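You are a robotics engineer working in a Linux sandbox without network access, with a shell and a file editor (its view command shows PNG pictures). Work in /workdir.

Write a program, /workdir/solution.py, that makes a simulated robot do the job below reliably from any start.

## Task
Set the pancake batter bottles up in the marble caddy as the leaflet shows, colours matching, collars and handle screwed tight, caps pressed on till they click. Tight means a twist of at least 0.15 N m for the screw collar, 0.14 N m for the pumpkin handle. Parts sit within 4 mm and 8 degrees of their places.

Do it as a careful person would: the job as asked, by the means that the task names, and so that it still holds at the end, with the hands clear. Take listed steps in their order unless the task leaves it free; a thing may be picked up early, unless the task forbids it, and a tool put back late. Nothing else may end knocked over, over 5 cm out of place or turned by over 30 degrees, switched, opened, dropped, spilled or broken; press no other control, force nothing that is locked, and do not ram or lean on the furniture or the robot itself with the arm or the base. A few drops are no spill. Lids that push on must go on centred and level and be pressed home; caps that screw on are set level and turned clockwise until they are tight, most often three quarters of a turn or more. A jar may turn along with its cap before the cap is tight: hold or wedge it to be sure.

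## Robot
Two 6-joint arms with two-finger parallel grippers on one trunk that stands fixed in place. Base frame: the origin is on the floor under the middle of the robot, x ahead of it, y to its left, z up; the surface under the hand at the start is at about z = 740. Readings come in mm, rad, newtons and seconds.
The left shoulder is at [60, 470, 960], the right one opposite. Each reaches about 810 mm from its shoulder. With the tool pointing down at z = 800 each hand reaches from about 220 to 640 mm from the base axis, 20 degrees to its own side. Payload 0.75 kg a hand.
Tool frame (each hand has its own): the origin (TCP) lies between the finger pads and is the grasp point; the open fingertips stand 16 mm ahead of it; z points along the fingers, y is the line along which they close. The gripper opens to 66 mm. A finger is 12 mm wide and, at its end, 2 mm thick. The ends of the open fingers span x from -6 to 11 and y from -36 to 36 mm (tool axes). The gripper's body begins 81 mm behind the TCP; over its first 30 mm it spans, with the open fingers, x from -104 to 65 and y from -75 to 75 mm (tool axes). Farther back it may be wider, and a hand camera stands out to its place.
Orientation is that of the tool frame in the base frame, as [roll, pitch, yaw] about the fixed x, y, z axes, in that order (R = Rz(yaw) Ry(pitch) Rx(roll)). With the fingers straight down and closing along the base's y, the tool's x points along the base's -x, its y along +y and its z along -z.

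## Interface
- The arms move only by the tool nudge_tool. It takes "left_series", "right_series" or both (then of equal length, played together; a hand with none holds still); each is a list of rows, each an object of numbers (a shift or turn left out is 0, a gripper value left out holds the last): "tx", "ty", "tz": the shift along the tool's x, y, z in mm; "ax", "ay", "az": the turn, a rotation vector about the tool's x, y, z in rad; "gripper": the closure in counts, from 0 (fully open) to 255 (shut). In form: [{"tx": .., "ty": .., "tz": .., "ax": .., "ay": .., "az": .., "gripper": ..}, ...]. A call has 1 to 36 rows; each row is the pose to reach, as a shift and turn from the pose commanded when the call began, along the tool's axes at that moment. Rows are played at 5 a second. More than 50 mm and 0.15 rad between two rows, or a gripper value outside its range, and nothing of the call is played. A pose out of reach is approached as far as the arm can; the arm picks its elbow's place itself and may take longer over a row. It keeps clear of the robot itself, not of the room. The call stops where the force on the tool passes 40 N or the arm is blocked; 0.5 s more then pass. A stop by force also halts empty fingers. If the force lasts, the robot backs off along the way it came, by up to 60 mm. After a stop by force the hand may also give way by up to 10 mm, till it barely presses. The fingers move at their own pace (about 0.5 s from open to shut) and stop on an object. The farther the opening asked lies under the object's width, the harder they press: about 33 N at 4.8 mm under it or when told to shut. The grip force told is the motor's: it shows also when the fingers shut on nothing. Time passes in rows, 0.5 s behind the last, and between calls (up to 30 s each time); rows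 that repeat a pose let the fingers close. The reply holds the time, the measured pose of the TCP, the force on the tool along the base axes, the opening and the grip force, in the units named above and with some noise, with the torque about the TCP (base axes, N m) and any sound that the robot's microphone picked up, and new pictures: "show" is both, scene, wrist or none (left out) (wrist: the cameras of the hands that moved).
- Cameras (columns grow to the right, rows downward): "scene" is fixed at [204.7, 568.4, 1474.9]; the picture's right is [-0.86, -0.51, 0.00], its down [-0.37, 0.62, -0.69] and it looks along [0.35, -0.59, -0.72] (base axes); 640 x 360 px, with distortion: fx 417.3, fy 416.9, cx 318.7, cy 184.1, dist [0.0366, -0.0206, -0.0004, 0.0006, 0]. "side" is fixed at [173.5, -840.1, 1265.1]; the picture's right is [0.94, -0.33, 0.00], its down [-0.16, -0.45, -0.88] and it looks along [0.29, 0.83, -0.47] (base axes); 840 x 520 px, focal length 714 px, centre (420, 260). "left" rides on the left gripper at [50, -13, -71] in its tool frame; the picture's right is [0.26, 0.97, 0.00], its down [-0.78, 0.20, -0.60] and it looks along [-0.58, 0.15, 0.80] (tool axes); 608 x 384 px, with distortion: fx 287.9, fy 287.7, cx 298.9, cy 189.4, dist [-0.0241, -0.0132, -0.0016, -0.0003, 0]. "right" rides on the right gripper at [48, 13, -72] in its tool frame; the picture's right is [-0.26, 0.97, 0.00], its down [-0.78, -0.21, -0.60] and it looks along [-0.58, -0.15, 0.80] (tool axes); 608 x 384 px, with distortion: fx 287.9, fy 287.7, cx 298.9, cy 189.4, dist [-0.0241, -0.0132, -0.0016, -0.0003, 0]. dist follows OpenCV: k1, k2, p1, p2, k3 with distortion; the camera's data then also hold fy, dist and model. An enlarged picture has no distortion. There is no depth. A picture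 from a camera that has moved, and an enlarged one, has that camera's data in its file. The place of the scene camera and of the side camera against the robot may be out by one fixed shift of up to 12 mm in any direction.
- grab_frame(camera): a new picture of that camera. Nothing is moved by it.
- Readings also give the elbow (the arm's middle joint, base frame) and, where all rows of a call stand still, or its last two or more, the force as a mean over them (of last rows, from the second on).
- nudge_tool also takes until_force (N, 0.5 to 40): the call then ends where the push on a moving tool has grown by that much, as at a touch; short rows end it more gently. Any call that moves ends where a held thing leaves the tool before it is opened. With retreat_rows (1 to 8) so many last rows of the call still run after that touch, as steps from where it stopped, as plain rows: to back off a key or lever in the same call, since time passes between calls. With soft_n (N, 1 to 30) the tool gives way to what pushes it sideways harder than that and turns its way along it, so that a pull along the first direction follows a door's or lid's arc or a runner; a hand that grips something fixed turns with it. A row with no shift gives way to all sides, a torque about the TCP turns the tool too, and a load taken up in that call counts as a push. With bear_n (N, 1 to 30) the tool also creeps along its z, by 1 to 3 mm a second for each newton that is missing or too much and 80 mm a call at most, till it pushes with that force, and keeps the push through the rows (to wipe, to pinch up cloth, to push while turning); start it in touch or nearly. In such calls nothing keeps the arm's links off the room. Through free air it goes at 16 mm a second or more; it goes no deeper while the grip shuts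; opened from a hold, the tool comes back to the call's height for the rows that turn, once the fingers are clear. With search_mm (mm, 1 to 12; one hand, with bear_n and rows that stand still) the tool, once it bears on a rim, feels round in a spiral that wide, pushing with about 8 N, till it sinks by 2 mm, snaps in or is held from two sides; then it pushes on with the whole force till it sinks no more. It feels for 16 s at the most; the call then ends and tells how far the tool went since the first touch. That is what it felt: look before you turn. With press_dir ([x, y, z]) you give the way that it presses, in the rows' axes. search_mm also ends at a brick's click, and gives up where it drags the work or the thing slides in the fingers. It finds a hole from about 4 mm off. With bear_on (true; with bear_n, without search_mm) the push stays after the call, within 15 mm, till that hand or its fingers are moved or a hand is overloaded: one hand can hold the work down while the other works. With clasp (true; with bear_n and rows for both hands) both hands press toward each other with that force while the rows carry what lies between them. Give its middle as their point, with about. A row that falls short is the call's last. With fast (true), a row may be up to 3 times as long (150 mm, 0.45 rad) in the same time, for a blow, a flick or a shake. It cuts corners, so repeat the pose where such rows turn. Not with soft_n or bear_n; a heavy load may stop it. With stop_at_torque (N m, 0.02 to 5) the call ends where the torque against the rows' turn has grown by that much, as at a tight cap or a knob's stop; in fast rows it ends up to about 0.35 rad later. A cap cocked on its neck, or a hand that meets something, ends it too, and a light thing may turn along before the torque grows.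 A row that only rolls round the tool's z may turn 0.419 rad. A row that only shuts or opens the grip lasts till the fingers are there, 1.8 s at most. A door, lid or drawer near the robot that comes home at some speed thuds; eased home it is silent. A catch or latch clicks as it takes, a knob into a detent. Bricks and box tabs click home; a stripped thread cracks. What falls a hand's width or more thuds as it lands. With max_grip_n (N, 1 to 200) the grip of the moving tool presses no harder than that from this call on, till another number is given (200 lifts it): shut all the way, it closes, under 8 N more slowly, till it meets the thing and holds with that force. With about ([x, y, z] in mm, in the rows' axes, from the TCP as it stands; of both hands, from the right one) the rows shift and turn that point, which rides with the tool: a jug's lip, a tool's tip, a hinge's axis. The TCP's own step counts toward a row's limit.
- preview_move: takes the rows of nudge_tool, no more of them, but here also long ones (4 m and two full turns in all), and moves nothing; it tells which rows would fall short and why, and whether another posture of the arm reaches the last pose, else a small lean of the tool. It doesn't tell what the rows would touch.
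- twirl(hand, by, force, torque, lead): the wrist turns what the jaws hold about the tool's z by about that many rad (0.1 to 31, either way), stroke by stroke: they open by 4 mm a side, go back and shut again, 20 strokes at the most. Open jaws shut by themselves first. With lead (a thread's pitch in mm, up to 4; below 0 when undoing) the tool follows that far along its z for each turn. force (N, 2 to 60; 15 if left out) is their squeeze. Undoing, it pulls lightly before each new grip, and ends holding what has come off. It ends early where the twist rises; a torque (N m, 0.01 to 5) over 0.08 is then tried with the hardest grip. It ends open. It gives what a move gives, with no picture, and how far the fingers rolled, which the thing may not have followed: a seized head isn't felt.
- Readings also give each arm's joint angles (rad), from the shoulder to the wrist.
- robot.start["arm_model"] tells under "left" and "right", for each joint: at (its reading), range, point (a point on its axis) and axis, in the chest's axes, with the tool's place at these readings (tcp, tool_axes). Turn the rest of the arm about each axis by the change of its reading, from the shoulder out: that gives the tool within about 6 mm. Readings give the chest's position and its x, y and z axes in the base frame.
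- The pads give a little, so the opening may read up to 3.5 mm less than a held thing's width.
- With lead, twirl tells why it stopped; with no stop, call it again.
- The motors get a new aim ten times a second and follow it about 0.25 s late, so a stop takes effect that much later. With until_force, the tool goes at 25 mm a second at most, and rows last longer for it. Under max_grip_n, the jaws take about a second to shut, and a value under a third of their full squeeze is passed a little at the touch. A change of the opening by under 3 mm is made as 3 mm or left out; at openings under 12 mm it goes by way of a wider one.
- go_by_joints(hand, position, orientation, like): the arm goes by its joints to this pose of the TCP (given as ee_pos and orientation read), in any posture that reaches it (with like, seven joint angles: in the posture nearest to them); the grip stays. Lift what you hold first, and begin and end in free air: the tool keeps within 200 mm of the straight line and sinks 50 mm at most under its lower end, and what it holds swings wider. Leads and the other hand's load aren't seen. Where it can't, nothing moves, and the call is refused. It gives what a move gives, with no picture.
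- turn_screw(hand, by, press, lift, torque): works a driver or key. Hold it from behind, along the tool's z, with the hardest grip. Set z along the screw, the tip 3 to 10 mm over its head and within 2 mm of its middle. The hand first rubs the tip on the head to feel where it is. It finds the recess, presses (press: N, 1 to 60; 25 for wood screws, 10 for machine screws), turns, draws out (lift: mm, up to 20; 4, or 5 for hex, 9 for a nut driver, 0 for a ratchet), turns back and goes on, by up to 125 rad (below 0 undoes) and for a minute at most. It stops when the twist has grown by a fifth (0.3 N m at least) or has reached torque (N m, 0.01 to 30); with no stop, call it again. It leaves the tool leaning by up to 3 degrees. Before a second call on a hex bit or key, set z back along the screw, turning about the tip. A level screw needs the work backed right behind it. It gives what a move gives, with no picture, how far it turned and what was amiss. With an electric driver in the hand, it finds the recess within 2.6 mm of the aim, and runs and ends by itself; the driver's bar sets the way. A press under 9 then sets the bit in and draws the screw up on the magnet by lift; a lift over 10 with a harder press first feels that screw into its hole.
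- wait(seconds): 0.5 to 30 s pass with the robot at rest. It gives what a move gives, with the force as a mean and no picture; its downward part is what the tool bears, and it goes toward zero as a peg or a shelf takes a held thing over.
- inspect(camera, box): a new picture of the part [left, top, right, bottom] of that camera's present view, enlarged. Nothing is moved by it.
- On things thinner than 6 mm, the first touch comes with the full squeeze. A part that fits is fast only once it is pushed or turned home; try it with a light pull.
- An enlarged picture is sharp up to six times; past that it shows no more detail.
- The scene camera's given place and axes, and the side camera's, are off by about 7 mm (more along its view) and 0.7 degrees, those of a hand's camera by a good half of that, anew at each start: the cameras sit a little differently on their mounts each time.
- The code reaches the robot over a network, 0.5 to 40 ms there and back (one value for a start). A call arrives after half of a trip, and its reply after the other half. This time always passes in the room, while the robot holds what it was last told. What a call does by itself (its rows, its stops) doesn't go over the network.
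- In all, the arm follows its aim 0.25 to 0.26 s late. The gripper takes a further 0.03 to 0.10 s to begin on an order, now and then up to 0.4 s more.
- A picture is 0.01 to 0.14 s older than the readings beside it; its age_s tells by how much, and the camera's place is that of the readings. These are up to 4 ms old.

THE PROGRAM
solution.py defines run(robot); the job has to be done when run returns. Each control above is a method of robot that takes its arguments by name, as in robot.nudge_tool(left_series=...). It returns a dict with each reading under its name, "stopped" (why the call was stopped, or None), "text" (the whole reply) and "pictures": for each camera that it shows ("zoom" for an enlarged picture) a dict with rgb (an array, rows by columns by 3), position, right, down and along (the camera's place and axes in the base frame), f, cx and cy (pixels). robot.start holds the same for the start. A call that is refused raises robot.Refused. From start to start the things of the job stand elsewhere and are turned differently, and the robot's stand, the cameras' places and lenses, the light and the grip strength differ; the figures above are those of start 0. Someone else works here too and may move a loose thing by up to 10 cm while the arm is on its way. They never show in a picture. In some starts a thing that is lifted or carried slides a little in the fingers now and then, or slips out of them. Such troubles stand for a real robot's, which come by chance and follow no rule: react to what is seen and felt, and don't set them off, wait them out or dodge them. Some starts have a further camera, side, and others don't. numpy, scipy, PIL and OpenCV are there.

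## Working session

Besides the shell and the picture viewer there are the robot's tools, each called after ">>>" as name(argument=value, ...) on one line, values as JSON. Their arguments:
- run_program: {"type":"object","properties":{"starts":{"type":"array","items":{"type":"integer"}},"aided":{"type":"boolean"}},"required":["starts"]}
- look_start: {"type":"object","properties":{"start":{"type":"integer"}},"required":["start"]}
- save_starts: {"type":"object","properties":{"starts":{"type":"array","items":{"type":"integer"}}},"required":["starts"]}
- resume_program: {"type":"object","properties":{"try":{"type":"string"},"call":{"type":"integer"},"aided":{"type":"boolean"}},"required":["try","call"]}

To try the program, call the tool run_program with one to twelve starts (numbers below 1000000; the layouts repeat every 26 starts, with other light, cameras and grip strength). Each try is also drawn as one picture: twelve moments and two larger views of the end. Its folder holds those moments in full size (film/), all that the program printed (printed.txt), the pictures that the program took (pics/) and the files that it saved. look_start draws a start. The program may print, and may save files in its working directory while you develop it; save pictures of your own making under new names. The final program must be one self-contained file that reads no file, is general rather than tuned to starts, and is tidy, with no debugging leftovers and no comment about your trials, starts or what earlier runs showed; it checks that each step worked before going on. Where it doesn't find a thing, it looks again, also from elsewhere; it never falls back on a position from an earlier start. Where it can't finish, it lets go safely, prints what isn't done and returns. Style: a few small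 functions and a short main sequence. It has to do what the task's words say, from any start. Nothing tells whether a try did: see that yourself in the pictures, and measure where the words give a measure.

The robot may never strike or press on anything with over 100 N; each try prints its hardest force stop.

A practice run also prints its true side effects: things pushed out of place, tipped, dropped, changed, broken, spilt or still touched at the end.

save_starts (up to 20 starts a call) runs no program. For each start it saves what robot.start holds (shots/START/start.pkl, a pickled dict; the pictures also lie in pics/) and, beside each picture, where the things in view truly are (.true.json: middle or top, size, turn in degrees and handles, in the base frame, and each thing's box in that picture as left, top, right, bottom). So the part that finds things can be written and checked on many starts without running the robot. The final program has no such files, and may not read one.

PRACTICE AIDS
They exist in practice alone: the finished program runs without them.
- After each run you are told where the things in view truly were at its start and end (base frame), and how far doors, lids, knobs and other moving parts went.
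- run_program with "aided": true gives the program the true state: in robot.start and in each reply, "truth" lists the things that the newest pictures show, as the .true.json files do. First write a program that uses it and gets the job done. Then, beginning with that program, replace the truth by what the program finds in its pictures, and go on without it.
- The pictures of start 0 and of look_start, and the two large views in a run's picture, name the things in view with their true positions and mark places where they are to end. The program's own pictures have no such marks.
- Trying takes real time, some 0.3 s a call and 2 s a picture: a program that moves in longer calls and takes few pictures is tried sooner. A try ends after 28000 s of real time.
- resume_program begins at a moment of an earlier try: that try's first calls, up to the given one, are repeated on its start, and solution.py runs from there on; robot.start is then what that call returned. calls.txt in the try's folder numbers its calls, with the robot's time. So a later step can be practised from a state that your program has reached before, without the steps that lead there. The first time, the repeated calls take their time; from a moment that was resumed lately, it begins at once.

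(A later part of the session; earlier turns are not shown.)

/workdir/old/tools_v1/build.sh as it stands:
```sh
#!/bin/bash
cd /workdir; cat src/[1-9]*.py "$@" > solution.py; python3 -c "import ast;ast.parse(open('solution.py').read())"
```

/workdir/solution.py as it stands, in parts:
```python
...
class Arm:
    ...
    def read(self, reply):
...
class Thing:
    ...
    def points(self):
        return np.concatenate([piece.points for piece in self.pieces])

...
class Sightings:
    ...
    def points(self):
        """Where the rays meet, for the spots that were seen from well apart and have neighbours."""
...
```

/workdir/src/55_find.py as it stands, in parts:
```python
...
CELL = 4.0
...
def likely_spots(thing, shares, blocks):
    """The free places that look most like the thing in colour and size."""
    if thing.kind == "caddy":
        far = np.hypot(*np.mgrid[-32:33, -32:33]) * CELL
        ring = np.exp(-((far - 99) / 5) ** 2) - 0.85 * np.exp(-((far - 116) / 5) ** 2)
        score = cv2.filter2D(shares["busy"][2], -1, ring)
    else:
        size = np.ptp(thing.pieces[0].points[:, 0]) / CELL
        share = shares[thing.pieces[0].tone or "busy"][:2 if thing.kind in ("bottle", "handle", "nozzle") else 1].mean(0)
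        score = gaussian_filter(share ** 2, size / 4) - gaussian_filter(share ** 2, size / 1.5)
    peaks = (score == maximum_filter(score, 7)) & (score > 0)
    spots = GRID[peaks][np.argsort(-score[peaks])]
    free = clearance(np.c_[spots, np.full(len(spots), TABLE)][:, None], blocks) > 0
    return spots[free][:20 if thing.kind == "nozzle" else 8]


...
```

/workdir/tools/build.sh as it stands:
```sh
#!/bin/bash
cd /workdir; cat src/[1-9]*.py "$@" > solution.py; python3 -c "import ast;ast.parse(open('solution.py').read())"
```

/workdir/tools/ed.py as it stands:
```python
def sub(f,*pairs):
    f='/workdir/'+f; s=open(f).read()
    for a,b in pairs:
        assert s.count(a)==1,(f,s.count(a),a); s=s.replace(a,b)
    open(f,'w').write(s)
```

```bash
cd /workdir; cat src/80_steps.py src/90_main.py tools/dev.py
```

```text
# ---------------------------------------------------------------- taking and setting down

RELAY_SPOTS = np.array([shift(x, y, TABLE) for x in (290, 340, 390) for y in range(-150, 151, 50)])
LEAST_SCORE = 0.25


def approach(cell, arm, thing, hold):
    """Looks at the thing from close by, and brings the open fingers round it."""
    cell.park(cell.other(arm))
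    cell.go(arm, shift(z=30) @ thing.pose @ hold, OPEN)
    views = cell.close_ups([arm], thing.pivot - 10 * UP, 70)
    known, score = thing.pose, fit(thing, views, resting_doubt(thing, 2.5, 0.5), cell.besides(thing))
    if score < LEAST_SCORE:
        thing.pose = known
        raise Failed(f"the {thing} is not where it was")
    goal = thing.pose @ hold
    arm.move(shift(z=15) @ goal, opening(thing.part))
    arm.settle(shift(z=15) @ goal, 1.5, 4)
    arm.move(goal, mm=5)
    arm.settle(goal, 1.0, 1.5)


def holds(arm, thing):
    return -5 < arm.width - thing.part.width < 3


def pick(cell, arm, thing, hold):
    approach(cell, arm, thing, hold)
    arm.grip(0)
    if not holds(arm, thing):
        raise Failed(f"the fingers missed the {thing}")
    arm.held, arm.grasp = thing, np.linalg.inv(arm.tool) @ thing.pose
    arm.move(shift(z=25) @ arm.tool, mm=10)


def let_go(arm, thing):
    """Takes the strain off the arm, opens the fingers and lifts them clear."""
    arm.play(list(np.linspace(arm.aim, arm.q - arm.sag(arm.q), 3)[1:]))
    if arm.held:
        thing.pose, arm.held = arm.tool @ arm.grasp, None
    arm.grip(opening(thing.part))
    arm.move(shift(z=HOVER - 10) @ arm.tool, mm=12)


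def look_in_hand(cell, arm):
    """Finds how the held thing sits in the fingers."""
    thing = arm.held
    thing.pose = arm.tool @ arm.grasp
    views = cell.close_ups([arm], thing.pivot - 10 * UP, 70)
    thing.pose = arm.tool @ arm.grasp
    fit(thing, views, (1.5, 1.5, 2.5, 0.03, 0.03, 0), cell.besides(thing))
    arm.grasp = np.linalg.inv(arm.tool) @ thing.pose


def set_down(cell, arm, pose):
    """Sets the held thing on the table."""
    thing = arm.held
    cell.go(arm, shift(z=25) @ pose @ np.linalg.inv(arm.grasp))
    look_in_hand(cell, arm)
    goal = pose @ np.linalg.inv(arm.grasp)
    arm.settle(shift(z=10) @ goal, 2, 4)
    arm.move(shift(z=-4) @ goal, mm=3)
    let_go(arm, thing)
    thing.pose = shift(z=(pose - thing.pose)[2, 3]) @ thing.pose


def end_pose(way, thing, place):
    """The thing's pose at the place, turned so that the hand comes from the side it should."""
    return place @ turn(2, way.end_heading - way.heading)


def relay(cell, thing, starts, ends):
    """Moves the thing to a spot from which a hand can bring it to its place."""
    found = []
    for spot in RELAY_SPOTS:
        if clearance(spot[None, :3, 3], cell.blocks(thing)) > 45:
            between_ = cell.eases(thing, spot)
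            first, second = best_transfer(thing, starts, between_), best_transfer(thing, between_, ends)
            found.append((min(first.ease, second.ease, 0.8) - 0.1 * abs(first.slant), first, spot))
    score, way, spot = max(found, key=lambda each: each[0], default=(-1, None, None))
    if score < -0.1:
        raise Failed(f"no way to bring the {thing} to its place")
    pick(cell, way.arm, thing, grasp(thing.part, way.heading, way.slant))
    set_down(cell, way.arm, end_pose(way, thing, spot))


def upend(cell, way):
    """Lets the held thing swing upright in a light grip while its foot trails on the table."""
    arm, thing, slant = way.arm, way.arm.held, way.slant
    now = np.arctan2(-arm.grasp[0, 2], -arm.grasp[2, 2])
    headings = np.arctan2(*(RELAY_SPOTS[:, :3, 3] - arm.shoulder).T[1::-1])
    tilt, blocks = np.clip(slant, now - 80 * DEG, now + 80 * DEG), cell.blocks(thing)
    lows = RELAY_SPOTS @ pointing(headings, tilt)
    lows = shift(z=TABLE + 4 - carry(lows[0] @ arm.grasp, thing.points)[:, 2].min()) @ lows
    hanging, ends = (shift(z=20) @ RELAY_SPOTS @ grasp(thing.part, headings, angle)
                     for angle in (min(tilt, slant), slant + np.clip(slant - now, -0.1, 0.1)))
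    free = clearance(RELAY_SPOTS[:, None, :3, 3], blocks) / 60
    first = np.argmax(np.min([carry_ease(arm, lows, blocks), freedom(arm, hanging) / 0.25, free], axis=0))
    aside = np.linalg.norm(RELAY_SPOTS - RELAY_SPOTS[first], axis=(1, 2))
    last = np.argmax(np.minimum(freedom(arm, ends) / 0.25, free).clip(None, 0.5) - aside / 1000)
    cell.go(arm, lows[first])
    arm.grip(0, 3)
    arm.move(hanging[first], mm=7)
    arm.follow(arm.sweep(arm.q, arm.solve(ends[last]), 10, 0.05))
    arm.grip(0)
    if not holds(arm, thing):
        raise Failed(f"the {thing} slipped out")
    arm.grasp = np.linalg.inv(grasp(thing.part, way.heading, slant))
    thing.pose = arm.tool @ arm.grasp
    middle = thing.pivot - thing.part.grip / 2 * UP
    cell.watch(cell.other(arm), middle, [thing], middle + arm.tool[:3, 0])
    views = cell.close_ups([cell.other(arm)], middle, thing.part.grip + 80)
    fit(thing, views, (2, 2, 2, 0.1, 0.1, 0), cell.besides(thing))
    arm.grasp = np.linalg.inv(arm.tool) @ thing.pose
    cell.park(cell.other(arm))


def fetch(cell, thing, place):
    """Takes the thing and holds it over its place; gives the arm, and the place turned to suit it."""
    for _ in range(3):
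        starts, ends = cell.eases(thing, thing.pose), cell.eases(thing, place, thing.part.over - thing.part.loose + 25)
        way = best_transfer(thing, starts, ends)
        if thing.kind == "handle" and lean(thing.pose) > 0.5:
            arm = max(cell.arms, key=lambda arm: min(starts[arm].max(), ends[arm].max()))
            i, j = np.unravel_index(starts[arm].argmax(), starts[arm].shape)
            way = best_transfer(thing, {arm: ends[arm]}, ends)
            pick(cell, arm, thing, grasp(thing.part, HEADINGS[j], SLANTS[i]))
            upend(cell, way)
        elif way.ease > 0.15:
            pick(cell, way.arm, thing, grasp(thing.part, way.heading, way.slant))
        else:
            relay(cell, thing, starts, ends)
            continue
        place = end_pose(way, thing, place)
        cell.go(way.arm, shift(z=thing.part.over - thing.part.loose + 17) @ place @ np.linalg.inv(way.arm.grasp))
        return way.arm, place
    raise Failed(f"no way to bring the {thing} to its place")


# ---------------------------------------------------------------- putting together

def eye_of(arm):
    return (arm.tool @ arm.eye)[:3, 3]


def measure(cell, arms, thing, place, doubt):
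    """Fits the thing, over its place, to close views that are tied to what it is to stand on; gives the first view's drift."""
    base = [t for t in cell.stack(place) if t is not thing] or [cell.caddy]
    foot, tall = place[:3, 3] + (thing.part.lip - thing.part.loose) * UP, np.ptp(thing.points[:, 2])
    span = 90 + 0.7 * tall * (tall > 50)
    views = cell.close_ups(arms, foot + (span / 2 - 45) * UP, span)
    if arms[0].held:
        thing.pose = arms[0].tool @ arms[0].grasp
    scores = [register(view, joined(*base), cell.besides(*base)) for view in views]
    if scores[-1] < LEAST_SCORE:
        raise Failed(f"the {base[0]} is not where it was")
    drift = shift(*views[0].drift) if arms[0].held else np.eye(4)
    thing.pose = drift @ thing.pose
    spun = doubt if thing.kind == "bottle" else 0
    if fit(thing, views, np.array([1, 1, 1.5, 0.02, 0.02, 0]) * doubt + (0, 0, 0, 0, 0, 0.02 * spun), cell.besides(thing)) < LEAST_SCORE:
        raise Failed(f"the {thing} is not to be seen")
    return drift


def align(cell, arm, place, doubt):
    """The tool's pose that has the held thing at its place, by what both hands see."""
    drift = measure(cell, [arm, cell.other(arm)], arm.held, place, doubt)
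    arm.grasp = np.linalg.inv(drift @ arm.tool) @ arm.held.pose
    return np.linalg.inv(drift) @ place @ np.linalg.inv(arm.grasp)


def dip(arm, goal, depth):
    """Lowers the tip to the goal's height by shoulder and wrist alone, and stirs it a little if it stays short."""
    short = lambda: ((arm.tool - goal)[2] @ np.r_[arm.tip, 1])
    step = arm.shifted((0, 0, -short()), [1, *WRIST])
    arm.play(arm.aims([arm.q + share * step for share in np.minimum(np.arange(1, 9) / 6, 1)]))
    if short() > depth / 2 and arm.held.kind != "handle":
        angles = np.arange(1, 33) * np.pi / 4
        radii = np.minimum(angles / 3, 20 * (angles[-1] - angles) / np.pi).clip(0, 6)
        arm.play([arm.aim + arm.shifted((r * np.cos(a), r * np.sin(a)), WRIST) for r, a in zip(radii, angles)])


def seat(cell, arm, place):
    """Lowers the held thing into or onto its place."""
    thing, part, watcher = arm.held, arm.held.part, cell.other(arm)
    at = lambda height: shift(z=height - part.loose) @ goal
    lip, subjects = place[:3, 3] + (part.lip - part.loose + 5) * UP, [thing, cell.caddy, *cell.stack(place)]
    thing.pose = arm.tool @ arm.grasp
    cell.watch(watcher, lip, subjects, eye_of(arm))
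    goal = align(cell, arm, place, 2.5)
    arm.settle(at(part.over + 10), 2, 4)
    for attempt in range(6):
        arm.settle(at(part.lip + 6), 1.5)
        if attempt or part.grip > 50:
            cell.watch(watcher, lip, subjects, eye_of(watcher))
        goal = align(cell, arm, place, 1.0)
        arm.settle(at(part.lip + 6), 0.5, 2.5)
        dip(arm, at(part.lip - 11), 8)
        align(cell, arm, place, 1.5)
        if (thing.pose - place)[2, 3] < part.lip - part.loose - 4.5:
            if part.lip - 11 > part.loose:
                arm.move(at(part.loose - 3), mm=4)
            return
    arm.move(at(part.over + 15))
    raise Failed(f"the {thing} does not go on")


def press(arm):
    """Pushes the held cap down, ever harder, till it clicks."""
    q = arm.q
    for force in np.arange(8, 40, 3):
        aim = q - arm.sag(q) + arm.strain(q, force) + np.sign(arm.strain(q, 1)) * arm.slack(q) * [0, 1, 1, 0, 0, 0]
        if "heard" in arm.play([*np.linspace(arm.aim, aim, 3 if force > 8 else 5)[1:], aim, aim]):
            return True
        if arm.force[2] > 26:
            break
    return False


def screw(cell, thing):
    """Turns the thing clockwise, stroke by stroke, till the fingers slip on it."""
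    part = thing.part
    arm, slant, headings = best_stroke(cell.eases(thing, shift(z=(part.home - part.loose) / 2) @ thing.pose, 35))
    approach(cell, arm, thing, grasp(part, headings[0], slant))
    start, twists = shift(*thing.pivot[:2], thing.pose[2, 3]) @ turn(2, spin(thing.pose)), []
    swing = headings[0] - headings[-1]
    for turned_ in np.arange(0, 5 * 2 * np.pi, swing):
        sunk = min(turned_ / np.pi, part.loose - part.home)
        path = list(arm.solve(shift(z=-sunk) @ start @ grasp(part, headings, slant)))
        if twists:
            arm.follow(path[-2::-1], part.width + 9)
        arm.play([arm.aim] + arm.aims(path[1:] + path[-1:] * 3), 0, max_grip_n=20)
        if not holds(arm, thing):
            raise Failed(f"the fingers lost the {thing}")
        twists.append(arm.torque[2])
        if len(twists) > 4 and min(twists[-3:]) > np.median(twists[:3]) + 0.12:
            break
    let_go(arm, thing)
    thing.pose = shift(z=-sunk) @ start
    return arm


def check(cell, arm, thing, place, height):
    """Makes sure by the other hand's camera that the thing sits at this height over its place."""
    measure(cell, [cell.other(arm)], thing, place, 1.5)
    off = np.linalg.inv(place) @ thing.pose
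    if np.hypot(*off[:2, 3]) > 3.5 or abs(off[2, 3] + thing.part.loose - height) > 2.5 or lean(off) > 6 * DEG:
        raise Failed(f"the {thing} does not sit right")
    cell.park(cell.other(arm))


# ---------------------------------------------------------------- the job

STEPS = [*(("bottle", colour) for colour in COLOURS), *(("nozzle", colour) for colour in COLOURS),
         *(("collar", colour) for colour in COLOURS[::-1]), *(("cap", colour) for colour in COLOURS), ("handle", None)]


def set_up(cell, thing, colour):
    """Brings one part to the pocket of this colour, or to the middle, and fastens it."""
    part, spot = thing.part, POCKETS.get(colour, (0, 0))
    place = cell.caddy.pose @ shift(*spot, part.loose)
    if thing.seat is None:
        arm, place = fetch(cell, thing, place)
        seat(cell, arm, place)
        clicked = thing.kind != "cap" or press(arm)
        let_go(arm, thing)
        check(cell, arm, thing, place, part.loose)
        thing.seat, thing.pose = np.linalg.inv(cell.caddy.pose) @ place, place
    if thing.kind in ("collar", "handle"):
        arm = screw(cell, thing)
        cell.watch(cell.other(arm), place[:3, 3] + 10 * UP, [cell.caddy, *cell.stack(place)], eye_of(arm))
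        check(cell, arm, thing, place, part.home)
    thing.seat = shift(*spot, part.home)
    thing.pose = cell.caddy.pose @ thing.seat


def recover(cell):
    """Sets down what is still held, withdraws the hands and looks over the table."""
    for arm in sorted(cell.arms, key=lambda arm: arm is not cell.watcher):
        if arm.held and holds(arm, arm.held):
            poses = (RELAY_SPOTS[:, None] @ turn(2, HEADINGS)).reshape(-1, 4, 4)
            set_down(cell, arm, poses[carry_ease(arm, poses @ np.linalg.inv(arm.grasp), cell.blocks(arm.held)).argmax()])
        elif arm.held:
            arm.held.pose, arm.held = arm.tool @ arm.grasp, None
        arm.grip(OPEN)
        cell.park(arm)
    cell.look_again()


def do_step(cell, kind, colour):
    fitting = [t for t in cell.things if t.kind == kind and t.colour in (colour, None) and t.seat is None]
    for tries_left in (3, 2, 1, 0):
        try:
            return set_up(cell, fitting[0], colour)
        except (Failed, cell.robot.Refused) as trouble:
            print(f"{colour or ''} {kind}: {trouble}")
            if not tries_left:
                raise
            recover(cell)


def run(robot):
    cell = Cell(robot)
    cell.get_to_know()
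    for kind, colour in STEPS:
        do_step(cell, kind, colour)
    for arm in cell.arms:
        cell.park(arm)


# ================================================================ development wrappers (never in the final file)
import pickle, time, os, copy, sys, types, glob, traceback, functools
np.set_printoptions(precision=2, suppress=True, linewidth=190)
_m=sys.modules['devmod']=types.ModuleType('devmod')
for _c in(Cell,Arm,Thing,Piece,View,Part): _c.__module__='devmod'; setattr(_m,_c.__name__,_c)
D6=np.array([1,1,1,57.3,57.3,57.3]); DEPTH=[0]; CELL_=[None]; SH=[0]; QUIET=[0]
def log(*a): print(' '*DEPTH[0],*a, file=open('log.txt','a'))
KIND={'batter bottle':'bottle','piping nozzle':'nozzle','screw collar':'collar','nozzle cap':'cap','pumpkin handle':'handle','marble caddy':'caddy'}
class Spy:
    def __init__(s,robot): s.r=robot; s.start=robot.start; s.Refused=robot.Refused; s.n=0; s.last=[]; s.t=0
    def __getattr__(s,k):
        if k.startswith('__'): raise AttributeError(k)
        f=getattr(s.r,k)
        def call(**kw):
            r=f(**kw); s.n+=1; s.t=r.get('time_s',s.t)
            if r.get('truth'): s.last=r['truth']
            snd=[l for l in r['text'].split('\n') if 'heard' in l.lower()]
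            if r.get('stopped') or snd: log('   !',s.n,k,r.get('stopped'),snd)
            print(s.n,k,{a:(len(b) if a.endswith('series') else b) for a,b in kw.items()},'\n',r['text'],file=open('texts.txt','a'))
            return r
        return call
def dump(obj,path,cell):
    r=cell.robot; cell.robot=None
    for a in cell.arms: a.robot=None
    pickle.dump(obj,open(path,'wb')); cell.robot=r
    for a in cell.arms: a.robot=r
def save(cell,name):
    r=cell.robot; st={k:v for k,v in r.start.items() if k in('pictures','arm_model')}; name=f'c{r.n:04}_{name}'
    dump((cell,st,r.n),name+'.pkl',cell); np.savetxt(name+'.key',np.r_[cell.arms[0].q,cell.arms[1].q]); log('== saved',name,'t',round(r.t),'cpu',round(time.process_time()))
def restore(robot,path):
    cell,st,n=pickle.load(open(path,'rb')); r=Spy(robot); r.start=st; r.n=n; cell.robot=r
    for a in cell.arms: a.robot=r
    for t in cell.things: t.pieces=pieces_of(t.kind,t.colour); t.part=PARTS[t.kind]
    CELL_[0]=cell; return cell
def resume(robot):
    q=np.concatenate([np.delete(np.array(robot.start[h+'_joint angles']),2)*[-s,1,1,-s,1,-s] for h,s in(('left',1),('right',-1))])
    only=open('/workdir/tmp/resume_from').read().split() if os.path.exists('/workdir/tmp/resume_from') else ['*']
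    f=min(sorted(glob.glob(f'/workdir/runs/{only[0]}*.key'))[::-1],key=lambda f:np.abs(np.loadtxt(f)-q).max()); log('resuming',f,np.abs(np.loadtxt(f)-q).max())
    cell=restore(robot,f[:-3]+'pkl')
    for a in cell.arms: a.read(robot.start)
    return cell
def draw(view,things,others=(),gamma=0.8):
    im=(255*(view.rgb/255.)**gamma).astype(np.uint8)
    for i,t in enumerate(things):
        p,n,_=outline(t,view,[o for o in (*things,*others) if o is not t])
        for u in view.project(p): cv2.circle(im,tuple((u*16).astype(int).tolist()),12,(255,0,0) if i==0 else (0,255,255),-1,cv2.LINE_AA,4)
    return im
def name_of(x):
    if isinstance(x,Arm): return x.name
    if isinstance(x,Transfer): return f'[{x.arm.name} ease {x.ease:.2f} slant {np.degrees(x.slant):.0f} h {np.degrees(x.heading):.0f}>{np.degrees(x.end_heading):.0f}]'
    if isinstance(x,(Thing,str,int)): return str(x)
    if isinstance(x,float): return f'{x:.2f}'
    if isinstance(x,np.ndarray) and x.shape==(4,4): return str(x[:3,3].round())
    return ''
def wrap(owner,name):
    def deco(g):
        f=globals()[name] if owner is None else getattr(owner,name)
        w=lambda *a,**k:g(f,*a,**k)
        globals().__setitem__(name,w) if owner is None else setattr(owner,name,w)
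    return deco
def traced(name):
    def g(f,*a,**k):
        r=CELL_[0].robot; log(f'{name} #{r.n} t{r.t:.0f}',*[s for s in map(name_of,a) if s]); DEPTH[0]+=1
        try: return f(*a,**k)
        except Exception as e:
            if not hasattr(e,'told'): e.told=1; log('FAILED',repr(e))
            raise
        finally: DEPTH[0]-=1
    return g
for _n in 'set_up pick relay set_down upend seat press screw check recover let_go'.split():
    if _n in globals(): wrap(None,_n)(traced(_n))
for _n in 'look_again'.split(): wrap(Cell,_n)(traced(_n))
@wrap(Cell,'__init__')
def _(f,s,robot): f(s,Spy(robot)); CELL_[0]=s
@wrap(Cell,'survey')
def _(f,s):
    v=f(s); dump((s,v),f'survey{s.robot.n:04}.dat',s); return v
@wrap(Cell,'get_to_know')
def _(f,s):
    f(s); log('zero',*[np.degrees(a.zero) for a in s.arms],'stand',as_step(s.arms[0].stand)*D6,'clutter',len(s.clutter))
    for t in s.things: log(t,t.pose[:3,3].round(),f'lean {np.degrees(lean(t.pose)):.0f} score {t.score:.2f}')
@wrap(Cell,'watch')
def _(f,s,arm,point,*a):
    f(s,arm,point,*a); d=eye_of(arm)-point; log(f'watch az {np.degrees(np.arctan2(d[1],d[0])):.0f} el {np.degrees(np.arcsin(unit(d)[2])):.0f} far {np.linalg.norm(d):.0f}')
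@wrap(None,'find')
def _(f,t,*a):
    QUIET[0]+=1; r=f(t,*a); QUIET[0]-=1
    if DEPTH[0]: log('found',t,t.pose[:3,3].round(),f'lean {np.degrees(lean(t.pose)):.0f} score {r:.2f}')
    return r
BASE=[]
@wrap(None,'register')
def _(f,v,t,o):
    QUIET[0]+=1; r=f(v,t,o); QUIET[0]-=1; BASE[:]=[t]; v.note=f'{v.arm.name[0]} {v.drift.round(1)} {r:.2f}'; return r
@wrap(None,'fit')
def _(f,t,views,doubt,others=()):
    if QUIET[0]: return f(t,views,doubt,others)
    P,p=t.pose,t.pivot; r=f(t,views,doubt,others); SH[0]+=1; c=CELL_[0]; tag=f'v{c.robot.n:04}_{t.kind}'
    log('fit',t,f'{r:.2f} pivot',t.pivot-p,'turn',np.degrees(as_step(t.pose@np.linalg.inv(P))[3:]),*[getattr(v,'note','') for v in views if len(views)<4],tag if len(views)<4 else '')
    if len(views)<4:
        base=BASE if hasattr(views[0],'note') else []; rest=[o for o in others if not(base and np.hypot(*(o.pose-base[0].pose)[:2,3])<15)]
        cv2.imwrite(tag+'.jpg',np.hstack([draw(v,[t,*base],rest) for v in views])[...,::-1],[1,92])
        dump((views,t,P,np.array(doubt),list(others),list(base)),tag+'.dat',c)
    return r
@wrap(None,'measure')
def _(f,cell,arms,t,place,*a):
    r=f(cell,arms,t,place,*a); d=t.pose@np.linalg.inv(place); log('  -> off',(t.pose-place)[:3,3],'tilt',np.degrees(as_step(d)[3:])); return r
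@wrap(None,'best_stroke')
def _(f,*a):
    r=f(*a); log('stroke',r[0].name,np.degrees(r[1]).round(),np.degrees(r[2][[0,-1]])); return r
@wrap(None,'end_pose')
def _(f,way,*a): log('way',name_of(way)); return f(way,*a)
@wrap(Arm,'settle')
def _(f,s,goal,*a):
    n=s.robot.n; f(s,goal,*a); log('settle',s.robot.n-n,(s.tool-goal)[:3]@np.r_[s.tip,1],np.degrees(as_step(s.tool@np.linalg.inv(goal))[3:]).round(1))
@wrap(Arm,'play')
def _(f,s,aims,width=None,**k):
    r=f(s,aims,width,**k); who=sys._getframe(2).f_code.co_name
    if who in('dip','press','screw') or (who=='grip' and width==0): log(' ',who,(s.tool@np.r_[s.tip,1])[:3].round(1),'F',s.force,'T',s.torque,'w',s.width,s.squeeze)
    return r
@wrap(None,'do_step')
def _(f,cell,kind,colour):
    save(cell,f'{kind}_{colour}'); return f(cell,kind,colour)
@wrap(None,'run')
def _(f,robot):
    try:
        if robot.start['time_s']>5: return go_on(resume(robot))
        f(robot)
    except Exception: log(traceback.format_exc()); print(traceback.format_exc()[-150:])
    finally: save(CELL_[0],'end')
def go_on(cell):
    for kind,colour in STEPS:
        spot=POCKETS.get(colour,(0,0))
        if not any(t.kind==kind and t.seat is not None and np.allclose(t.seat[:3,3],(*spot,t.part.home)) for t in cell.things): do_step(cell,kind,colour)
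    for arm in cell.arms: cell.park(arm)
```

```bash
cd /workdir; python3 - <<'E'
exec(open('tools/ed.py').read())
sub('55_find.py',('''    else:
        size = np.ptp(thing.pieces[0].points[:, 0]) / CELL
        share = shares[thing.pieces[0].tone or "busy"][:2 if thing.kind in ("bottle", "handle", "nozzle") else 1].mean(0)
''','''    elif thing.kind == "nozzle":
        share = shares["busy"][:2].mean(0)
        score = gaussian_filter(share, 3) - gaussian_filter(share, 8)
    else:
        size = np.ptp(thing.pieces[0].points[:, 0]) / CELL
        share = shares[thing.pieces[0].tone][:2 if thing.kind in ("bottle", "handle") else 1].mean(0)
'''),('return spots[free][:20 if thing.kind == "nozzle" else 8]','return spots[free][:8]'))
E
cat tools/ed.py; cat tmp/k.py; tools/build.sh tools/dev.py; grep -n "spots\[free\]" solution.py
```

```text
def sub(f,*pairs):
    f='/workdir/'+f; s=open(f).read()
    for a,b in pairs:
        assert s.count(a)==1,(f,s.count(a),a); s=s.replace(a,b)
    open(f,'w').write(s)
import sys,os,runpy,pickle,resource,time,numpy as np
G=runpy.run_path('/workdir/solution.py'); s=sys.argv[1]
start,LOG,Z=pickle.load(open(f'/workdir/runs/010_start{s}/log.pkl','rb'))
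os.makedirs('/workdir/tmp/k'+s,exist_ok=True); os.chdir('/workdir/tmp/k'+s); os.system('rm -f *')
class R:
    Refused=KeyError
    def nudge_tool(s,**k): return LOG.pop(0)
r=R(); r.start=start; G['run'](r); print(resource.getrusage(0).ru_maxrss/1e3,time.process_time())
688:    return spots[free][:20 if thing.kind == "nozzle" else 8]Traceback (most recent call last):
  File "<stdin>", line 2, in <module>
  File "<string>", line 2, in sub
FileNotFoundError: [Errno 2] No such file or directory: '/workdir/55_find.py'
```

```bash
cd /workdir; cat > tools/ed.py <<'E'
import os
def sub(f,*pairs):
    f='/workdir/'+f if os.path.exists('/workdir/'+f) else '/workdir/src/'+f; s=open(f).read()
    for a,b in pairs:
        assert s.count(a)==1,(f,s.count(a),a); s=s.replace(a,b)
    open(f,'w').write(s)
E
python3 - <<'E'
exec(open('tools/ed.py').read())
sub('55_find.py',('''    else:
        size = np.ptp(thing.pieces[0].points[:, 0]) / CELL
        share = shares[thing.pieces[0].tone or "busy"][:2 if thing.kind in ("bottle", "handle", "nozzle") else 1].mean(0)
''','''    elif thing.kind == "nozzle":
        share = shares["busy"][:2].mean(0)
        score = gaussian_filter(share, 3) - gaussian_filter(share, 8)
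    else:
        size = np.ptp(thing.pieces[0].points[:, 0]) / CELL
        share = shares[thing.pieces[0].tone][:2 if thing.kind in ("bottle", "handle") else 1].mean(0)
'''),('return spots[free][:20 if thing.kind == "nozzle" else 8]','return spots[free][:8]'))
E
tools/build.sh tools/dev.py; grep -n "spots\[free\]" solution.py
```

```text
691:    return spots[free][:8]
```

>>> run_program(starts=[7,2,3], aided=true)

```text
start 7: the program ran to its end; ended at 279 s after 105 calls; force stops 0; side effects: none; picture: runs/019_start7/film.png
truly, at the start (base frame, mm): batter bottle middle [446.0, 340.0, 795.0], turned 124.0 degrees; piping nozzle middle [647.0, -312.0, 759.0], turned 172.0 degrees; batter bottle middle [569.0, 241.0, 795.0], turned 162.0 degrees; piping nozzle middle [408.0, -210.0, 759.0], turned -136.0 degrees; batter bottle middle [639.0, 262.0, 795.0], turned -90.0 degrees; piping nozzle middle [648.0, -169.0, 759.0], turned 77.0 degrees; screw collar middle [475.0, -321.0, 750.0], turned 16.0 degrees; nozzle cap middle [560.0, -176.0, 751.0], turned -46.0 degrees; screw collar middle [302.0, -161.0, 750.0], turned -178.0 degrees; nozzle cap middle [396.0, -20.0, 751.0], turned -91.0 degrees; screw collar middle [504.0, -119.0, 750.0], turned 87.0 degrees; nozzle cap middle [562.0, -300.0, 751.0], turned 128.0 degrees; pumpkin handle middle [385.0, 160.0, 755.0], turned 2.0 degrees; marble caddy middle [540.0, 40.0, 765.0], turned -90.0 degrees; sugar pumpkin middle [430.0, 490.0, 769.0], turned -90.0 degrees; handle rest middle [650.0, 340.0, 760.0], turned -90.0 degrees
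truly, at the end (base frame, mm): batter bottle middle [446.0, 340.0, 795.0], turned 124.0 degrees; piping nozzle middle [647.0, -312.0, 759.0], turned 172.0 degrees; batter bottle middle [569.0, 241.0, 795.0], turned 162.0 degrees; piping nozzle middle [408.0, -210.0, 759.0], turned -136.0 degrees; batter bottle middle [598.0, 40.0, 803.0], turned -90.0 degrees; piping nozzle middle [648.0, -169.0, 759.0], turned 77.0 degrees; screw collar middle [475.0, -321.0, 750.0], turned 16.0 degrees; nozzle cap middle [560.0, -176.0, 751.0], turned -46.0 degrees; screw collar middle [302.0, -161.0, 750.0], turned -178.0 degrees; nozzle cap middle [310.0, -53.0, 751.0], turned -91.0 degrees; screw collar middle [504.0, -119.0, 750.0], turned 87.0 degrees; nozzle cap middle [562.0, -300.0, 751.0], turned 128.0 degrees; pumpkin handle middle [385.0, 160.0, 755.0], turned 2.0 degrees; plain gingerbread gable middle [650.0, 580.0, 818.0], turned -90.0 degrees; roof biscuit middle [595.0, 580.0, 792.0], turned -90.0 degrees; roof biscuit middle [540.0, 580.0, 792.0], turned -90.0 degrees
purple bottle: the purple bottle does not sit right
purple bottle: the purple bottle is not where it was
purple bottle: the purple bottle is not where it was
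purple bottle: the purple bottle is not where it was
e "solution.py", line 1026, in approach
    raise Failed(f"the {thing} is not where it was")
<run_path>.Failed: the purple bottle is not where it was

start 2: the program ran to its end; ended at 1580 s after 764 calls; force stops 0; side effects: pb collar green is still touched; picture: runs/019_start2/film.png
truly, at the start (base frame, mm): batter bottle middle [483.0, 230.0, 795.0], turned -19.0 degrees; piping nozzle middle [348.0, -40.0, 759.0], turned 173.0 degrees; batter bottle middle [645.0, 88.0, 795.0], turned 6.0 degrees; piping nozzle middle [264.0, -213.0, 759.0], turned -124.0 degrees; batter bottle middle [511.0, 81.0, 795.0], turned -99.0 degrees; piping nozzle middle [587.0, -299.0, 759.0], turned 122.0 degrees; screw collar middle [627.0, -408.0, 750.0], turned 7.0 degrees; nozzle cap middle [657.0, -285.0, 751.0], turned 145.0 degrees; screw collar middle [318.0, -327.0, 750.0], turned 143.0 degrees; nozzle cap middle [406.0, -68.0, 751.0], turned -8.0 degrees; screw collar middle [385.0, -186.0, 750.0], turned -96.0 degrees; nozzle cap middle [469.0, -195.0, 751.0], turned -101.0 degrees; pumpkin handle middle [567.0, 241.0, 755.0], turned 165.0 degrees; sugar pumpkin middle [430.0, 390.0, 769.0], turned -90.0 degrees; marble caddy middle [540.0, -60.0, 765.0], turned -90.0 degrees; handle rest middle [650.0, 240.0, 760.0], turned -90.0 degrees
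truly, at the end (base frame, mm): batter bottle middle [511.0, -10.0, 803.0], turned -93.0 degrees; piping nozzle middle [598.0, -59.0, 869.0], turned -151.0 degrees; batter bottle middle [511.0, -107.0, 804.0], turned 0.0 degrees; piping nozzle middle [511.0, -10.0, 869.0], turned -63.0 degrees; batter bottle middle [598.0, -60.0, 803.0], turned -89.0 degrees; piping nozzle middle [512.0, -103.0, 870.0], turned 123.0 degrees; screw collar middle [511.0, -10.0, 846.0], turned -82.0 degrees; nozzle cap middle [657.0, -285.0, 751.0], turned 145.0 degrees; screw collar middle [512.0, -104.0, 847.0], turned 102.0 degrees; nozzle cap middle [406.0, -68.0, 751.0], turned -8.0 degrees; screw collar middle [385.0, -186.0, 750.0], turned -96.0 degrees; nozzle cap middle [469.0, -195.0, 751.0], turned -101.0 degrees; pumpkin handle middle [567.0, 241.0, 755.0], turned 165.0 degrees; marble caddy middle [540.0, -60.0, 765.0], turned -90.0 degrees; sugar pumpkin middle [430.0, 390.0, 769.0], turned -90.0 degrees; fence biscuit middle [430.0, 472.0, 771.0], turned -90.0 degrees
green bottle: the green bottle does not sit right
orange bottle: the orange bottle does not sit right
green nozzle: the nozzle does not sit right
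orange collar: the fingers lost the orange collar
green collar: the fingers lost the green collar
green collar: the right arm was stopped: stopped in row 12 (right hand): the held thing left the tool; the commanded pose is now the measured one
green collar: the right arm was stopped: stopped in row 13 (right hand): the held thing left the tool; the commanded pose is now the measured one
green collar: the right arm was stopped: stopped in row 16 (right hand): the held thing left the tool; the commanded pose is now the measured one
run_path>.Failed: the right arm was stopped: stopped in row 16 (right hand): the held thing left the tool; the commanded pose is now the measured one

start 3: the program ran to its end; ended at 1141 s after 590 calls; force stops 0; side effects: pb collar green is still touched; picture: runs/019_start3/film.png
truly, at the start (base frame, mm): batter bottle middle [666.0, 242.0, 795.0], turned -35.0 degrees; piping nozzle middle [477.0, -63.0, 759.0], turned 64.0 degrees; batter bottle middle [525.0, 330.0, 795.0], turned -14.0 degrees; piping nozzle middle [399.0, 49.0, 759.0], turned 138.0 degrees; batter bottle middle [468.0, 433.0, 795.0], turned -165.0 degrees; piping nozzle middle [436.0, -14.0, 759.0], turned -6.0 degrees; screw collar middle [682.0, -174.0, 750.0], turned -87.0 degrees; nozzle cap middle [562.0, -46.0, 751.0], turned -166.0 degrees; screw collar middle [621.0, -287.0, 750.0], turned 141.0 degrees; nozzle cap middle [446.0, -200.0, 751.0], turned 16.0 degrees; screw collar middle [540.0, -261.0, 750.0], turned 88.0 degrees; nozzle cap middle [508.0, -174.0, 751.0], turned 151.0 degrees; pumpkin handle middle [625.0, 358.0, 755.0], turned -154.0 degrees; marble caddy middle [590.0, 90.0, 765.0], turned -90.0 degrees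; sugar pumpkin middle [480.0, 540.0, 769.0], turned -90.0 degrees; handle rest middle [700.0, 390.0, 760.0], turned -90.0 degrees
truly, at the end (base frame, mm): batter bottle middle [560.0, 140.0, 803.0], turned -94.0 degrees; piping nozzle middle [564.0, 33.0, 871.0], turned 14.0 degrees; batter bottle middle [560.0, 38.0, 805.0], turned -91.0 degrees; piping nozzle middle [645.0, 89.0, 869.0], turned 109.0 degrees; batter bottle middle [645.0, 89.0, 803.0], turned 89.0 degrees; piping nozzle middle [560.0, 140.0, 869.0], turned 4.0 degrees; screw collar middle [560.0, 140.0, 846.0], turned 151.0 degrees; nozzle cap middle [562.0, -46.0, 751.0], turned -166.0 degrees; screw collar middle [562.0, 35.0, 848.0], turned -28.0 degrees; nozzle cap middle [446.0, -200.0, 751.0], turned 16.0 degrees; screw collar middle [540.0, -261.0, 750.0], turned 88.0 degrees; nozzle cap middle [508.0, -174.0, 751.0], turned 151.0 degrees; pumpkin handle middle [625.0, 358.0, 755.0], turned -154.0 degrees; marble caddy middle [587.0, 90.0, 765.0], turned -91.0 degrees; leaflet middle [829.0, 84.0, 873.0], turned -96.0 degrees; handle rest middle [700.0, 390.0, 760.0], turned -90.0 degrees
green collar: the fingers lost the green collar
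green collar: the fingers lost the green collar
green collar: the left arm was stopped: stopped in row 17 (left hand): the held thing left the tool; the commanded pose is now the measured one
green collar: the left arm was stopped: stopped in row 16 (left hand): the held thing left the tool; the commanded pose is now the measured one

<run_path>.Failed: the left arm was stopped: stopped in row 16 (left hand): the held thing left the tool; the commanded pose is now the measured one
```

```bash
cd /workdir; cat runs/019_start7/log.txt | cut -c1-200 | head -90
```

```text
 zero [-1.3   0.07 -0.28  2.71 -1.73 -0.89] [ 0.51 -0.15  0.16 -1.92 -0.91  2.08] stand [-1.94  0.71 -1.21  0.06  0.15  0.  ] clutter 605
 caddy [544.  38. 740.] lean 0 score 0.90
 purple bottle [645. 260. 740.] lean 0 score 0.68
 green bottle [574. 239. 740.] lean 0 score 0.86
 orange bottle [452. 340. 740.] lean 0 score 0.87
 purple collar [ 508. -122.  740.] lean 0 score 0.95
 green collar [ 306. -163.  740.] lean 0 score 0.92
 orange collar [ 476. -324.  740.] lean 0 score 0.95
 purple cap [ 564. -303.  740.] lean 0 score 0.88
 green cap [400. -22. 740.] lean 0 score 0.87
 orange cap [ 563. -179.  740.] lean 0 score 0.94
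 handle [391. 246. 749.] lean 86 score 0.96
 nozzle [ 650. -314.  740.] lean 0 score 0.55
 nozzle [ 410. -212.  740.] lean 0 score 0.48
 nozzle [ 652. -172.  740.] lean 0 score 0.57
 == saved c0012_bottle_purple t 31 cpu 35
 set_up #12 t31 purple bottle purple
  pick #12 t31 left purple bottle [ -2.   4. 104.]
   fit purple bottle 0.48 pivot [ 0.99 -0.6  -0.57] turn [-0.   -0.   -3.02]  v0016_bottle
   settle 0 [0.81 0.55 1.84] [ 0.3 -0.5  0.1]
   settle 1 [ 0.19 -0.61  1.07] [-0.1 -0.1 -0.3]
     grip [644.7 263.5 843.7] F [1.7 0.5 2.7] T [ 0.14 -0.05  0.03] w 25.8 32.3
  way [left ease 0.94 slant 55 h 290>290]
  seat #22 t79 left [602.  38. 748.]
   watch az -121 el 18 far 201
   fit purple bottle 0.74 pivot [ 0.13 -0.63  0.6 ] turn [-0.17  0.09  2.26] l [0. 0. 0.] 0.00 r [ 1.   1.  -1.2] 0.76 v0026_bottle
     -> off [-3.19 -2.03 49.01] tilt [-0.25 -0.    1.61]
   settle 1 [0.74 1.49 2.97] [-0.1 -0.3  0.2]
   settle 5 [-0.05  0.05  0.96] [-0.   0.5  0.5]
   watch az -176 el 19 far 301
   fit purple bottle 0.72 pivot [-0.    0.62 -0.54] turn [ 0.13  0.25 -0.01] l [0. 0. 0.] 0.00 r [ 2.3  1.1 -0.8] 0.73 v0036_bottle
     -> off [ 0.25  0.31 34.56] tilt [0.08 0.57 0.57]
   settle 0 [0.25 0.31 1.56] [0.1 0.6 0.6]
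     dip [604.2  35.1 772.4] F [-3.3  2.2  1.6] T [ 0.11  0.21 -0.09] w 25.8 33.3
     dip [604.5  33.1 767.8] F [-0.3 -0.4  1.3] T [-0.12  0.   -0.22] w 26.1 33.1
   fit purple bottle 0.68 pivot [-0.67 -0.11 -0.04] turn [2.8  0.96 1.4 ] l [0. 0. 0.] 0.00 r [ 1.9  1.2 -0.8] 0.69 v0041_bottle
     -> off [-0.35  0.35 19.78] tilt [2.41 1.36 1.85]
  let_go #42 t109 left purple bottle
  check #45 t113 left purple bottle [602.  38. 748.] 8.00
   fit purple bottle 0.36 pivot [-1.59  2.36 -4.94] turn [ 2.15 -1.84 -1.12] r [ 2.   1.2 -1. ] 0.74 v0047_bottle
     -> off [2.96 2.79 8.86] tilt [ 3.64 -1.67  0.17]
   FAILED Failed('the purple bottle does not sit right')
 recover #47 t114
  look_again #51 t124
   fit caddy 0.86 pivot [-0.1  -0.16 -0.17] turn [-0.   -0.   -0.02] 
   fit purple bottle 0.39 pivot [-1.39  0.38 -1.25] turn [-0.    0.   -1.14] 
   fit green bottle 0.84 pivot [ 0.17 -0.26  0.37] turn [-0.   -0.    0.07] 
   fit orange bottle 0.86 pivot [ 0.18 -0.37  0.14] turn [-0.   -0.   -0.42] 
   fit purple collar 0.94 pivot [-0.47 -0.12  0.42] turn [0. 0. 0.] 
   fit green collar 0.92 pivot [-0.7  -0.24 -0.06] turn [ 0. -0. -0.] 
   fit orange collar 0.94 pivot [ 0.82 -0.39  0.4 ] turn [0. 0. 0.] 
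   fit purple cap 0.86 pivot [ 0.6  -0.41 -0.33] turn [ 0. -0.  0.] 
   fit green cap -0.00 pivot [-0.92  0.07 -0.03] turn [0. 0. 0.] 
   fit orange cap 0.93 pivot [-0.07  0.08 -0.05] turn [ 0. -0. -0.] 
   fit handle 0.96 pivot [ 0.07 -0.41 -0.21] turn [-0.62 -0.13 -0.07] 
   fit nozzle 0.59 pivot [ 0.42 -0.23 -0.11] turn [ 0. -0. -0.] 
   fit nozzle 0.51 pivot [ 0.94 -0.65 -0.14] turn [-0. -0. -0.] 
   fit nozzle 0.55 pivot [-0.62  0.66 -0.64] turn [ 0. -0. -0.] 
   found purple bottle [626. 647. 738.] lean 0 score 0.28
   found green cap [314. -55. 739.] lean 0 score 0.81
 set_up #63 t156 purple bottle purple
  pick #63 t156 left purple bottle [ -2.   1. 105.]
   fit purple bottle 0.02 pivot [-0.95  6.77 -0.09] turn [-0.    0.    0.46]  v0067_bottle
   FAILED Failed('the purple bottle is not where it was')
 recover #67 t178
  look_again #70 t183
   fit caddy 0.77 pivot [-0.12  0.24  0.2 ] turn [0.   0.   0.13] 
   fit purple bottle 0.27 pivot [ 1.    1.67 -0.  ] turn [ 0.    0.   -0.82]   v0082_bottle
   fit green bottle 0.85 pivot [ 0.08 -0.05  0.01] turn [-0. -0. -0.] 
   fit orange bottle 0.87 pivot [0.15 0.06 0.22] turn [ 0.  -0.  -0.1] 
   fit purple collar 0.95 pivot [-0.17 -0.26 -0.2 ] turn [0. 0. 0.] 
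   fit green collar 0.93 pivot [0.41 0.19 0.48] turn [ 0. -0.  0.] 
   fit orange collar 0.95 pivot [-0.37 -0.34  0.42] turn [0. 0. 0.] 
   fit purple cap 0.87 pivot [ 0.1  -0.34  0.17] turn [ 0. -0.  0.] 
   fit green cap 0.81 pivot [0.47 0.29 0.15] turn [ 0. -0.  0.]    v0082_cap
   fit orange cap 0.94 pivot [ 0.07 -0.25  0.28] turn [ 0. -0. -0.] 
   fit handle 0.96 pivot [0.01 0.29 0.31] turn [ 0.11 -0.15  0.12] 
   fit nozzle 0.59 pivot [ 0.28 -0.01 -0.24] turn [ 0. -0.  0.] 
   fit nozzle 0.53 pivot [-0.11 -0.61  0.15] turn [ 0. -0. -0.] 
   fit nozzle 0.57 pivot [ 0.28 -0.13 -0.39] turn [-0. -0. -0.] 
 set_up #82 t215 purple bottle purple
  pick #82 t215 left purple bottle [ -2.   1. 105.]
   fit purple bottle 0.01 pivot [ 7.69 -1.38  0.14] turn [ 0.    0.   -3.03]  v0086_bottle
   FAILED Failed('the purple bottle is not where it was')
 recover #86 t228
  look_again #89 t234
   fit caddy 0.75 pivot [ 0.12 -0.26  0.25] turn [ 0.   -0.   -0.15] 
   fit purple bottle 0.24 pivot [-0.82  0.06 -0.12] turn [0.   0.   0.46]   v0101_bottle
   fit green bottle 0.85 pivot [-0.19 -0.02 -0.06] turn [-0.  -0.   0.1] 
   fit orange bottle 0.85 pivot [-0.41  0.4   0.89] turn [-0.  -0.  -0.1] 
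```

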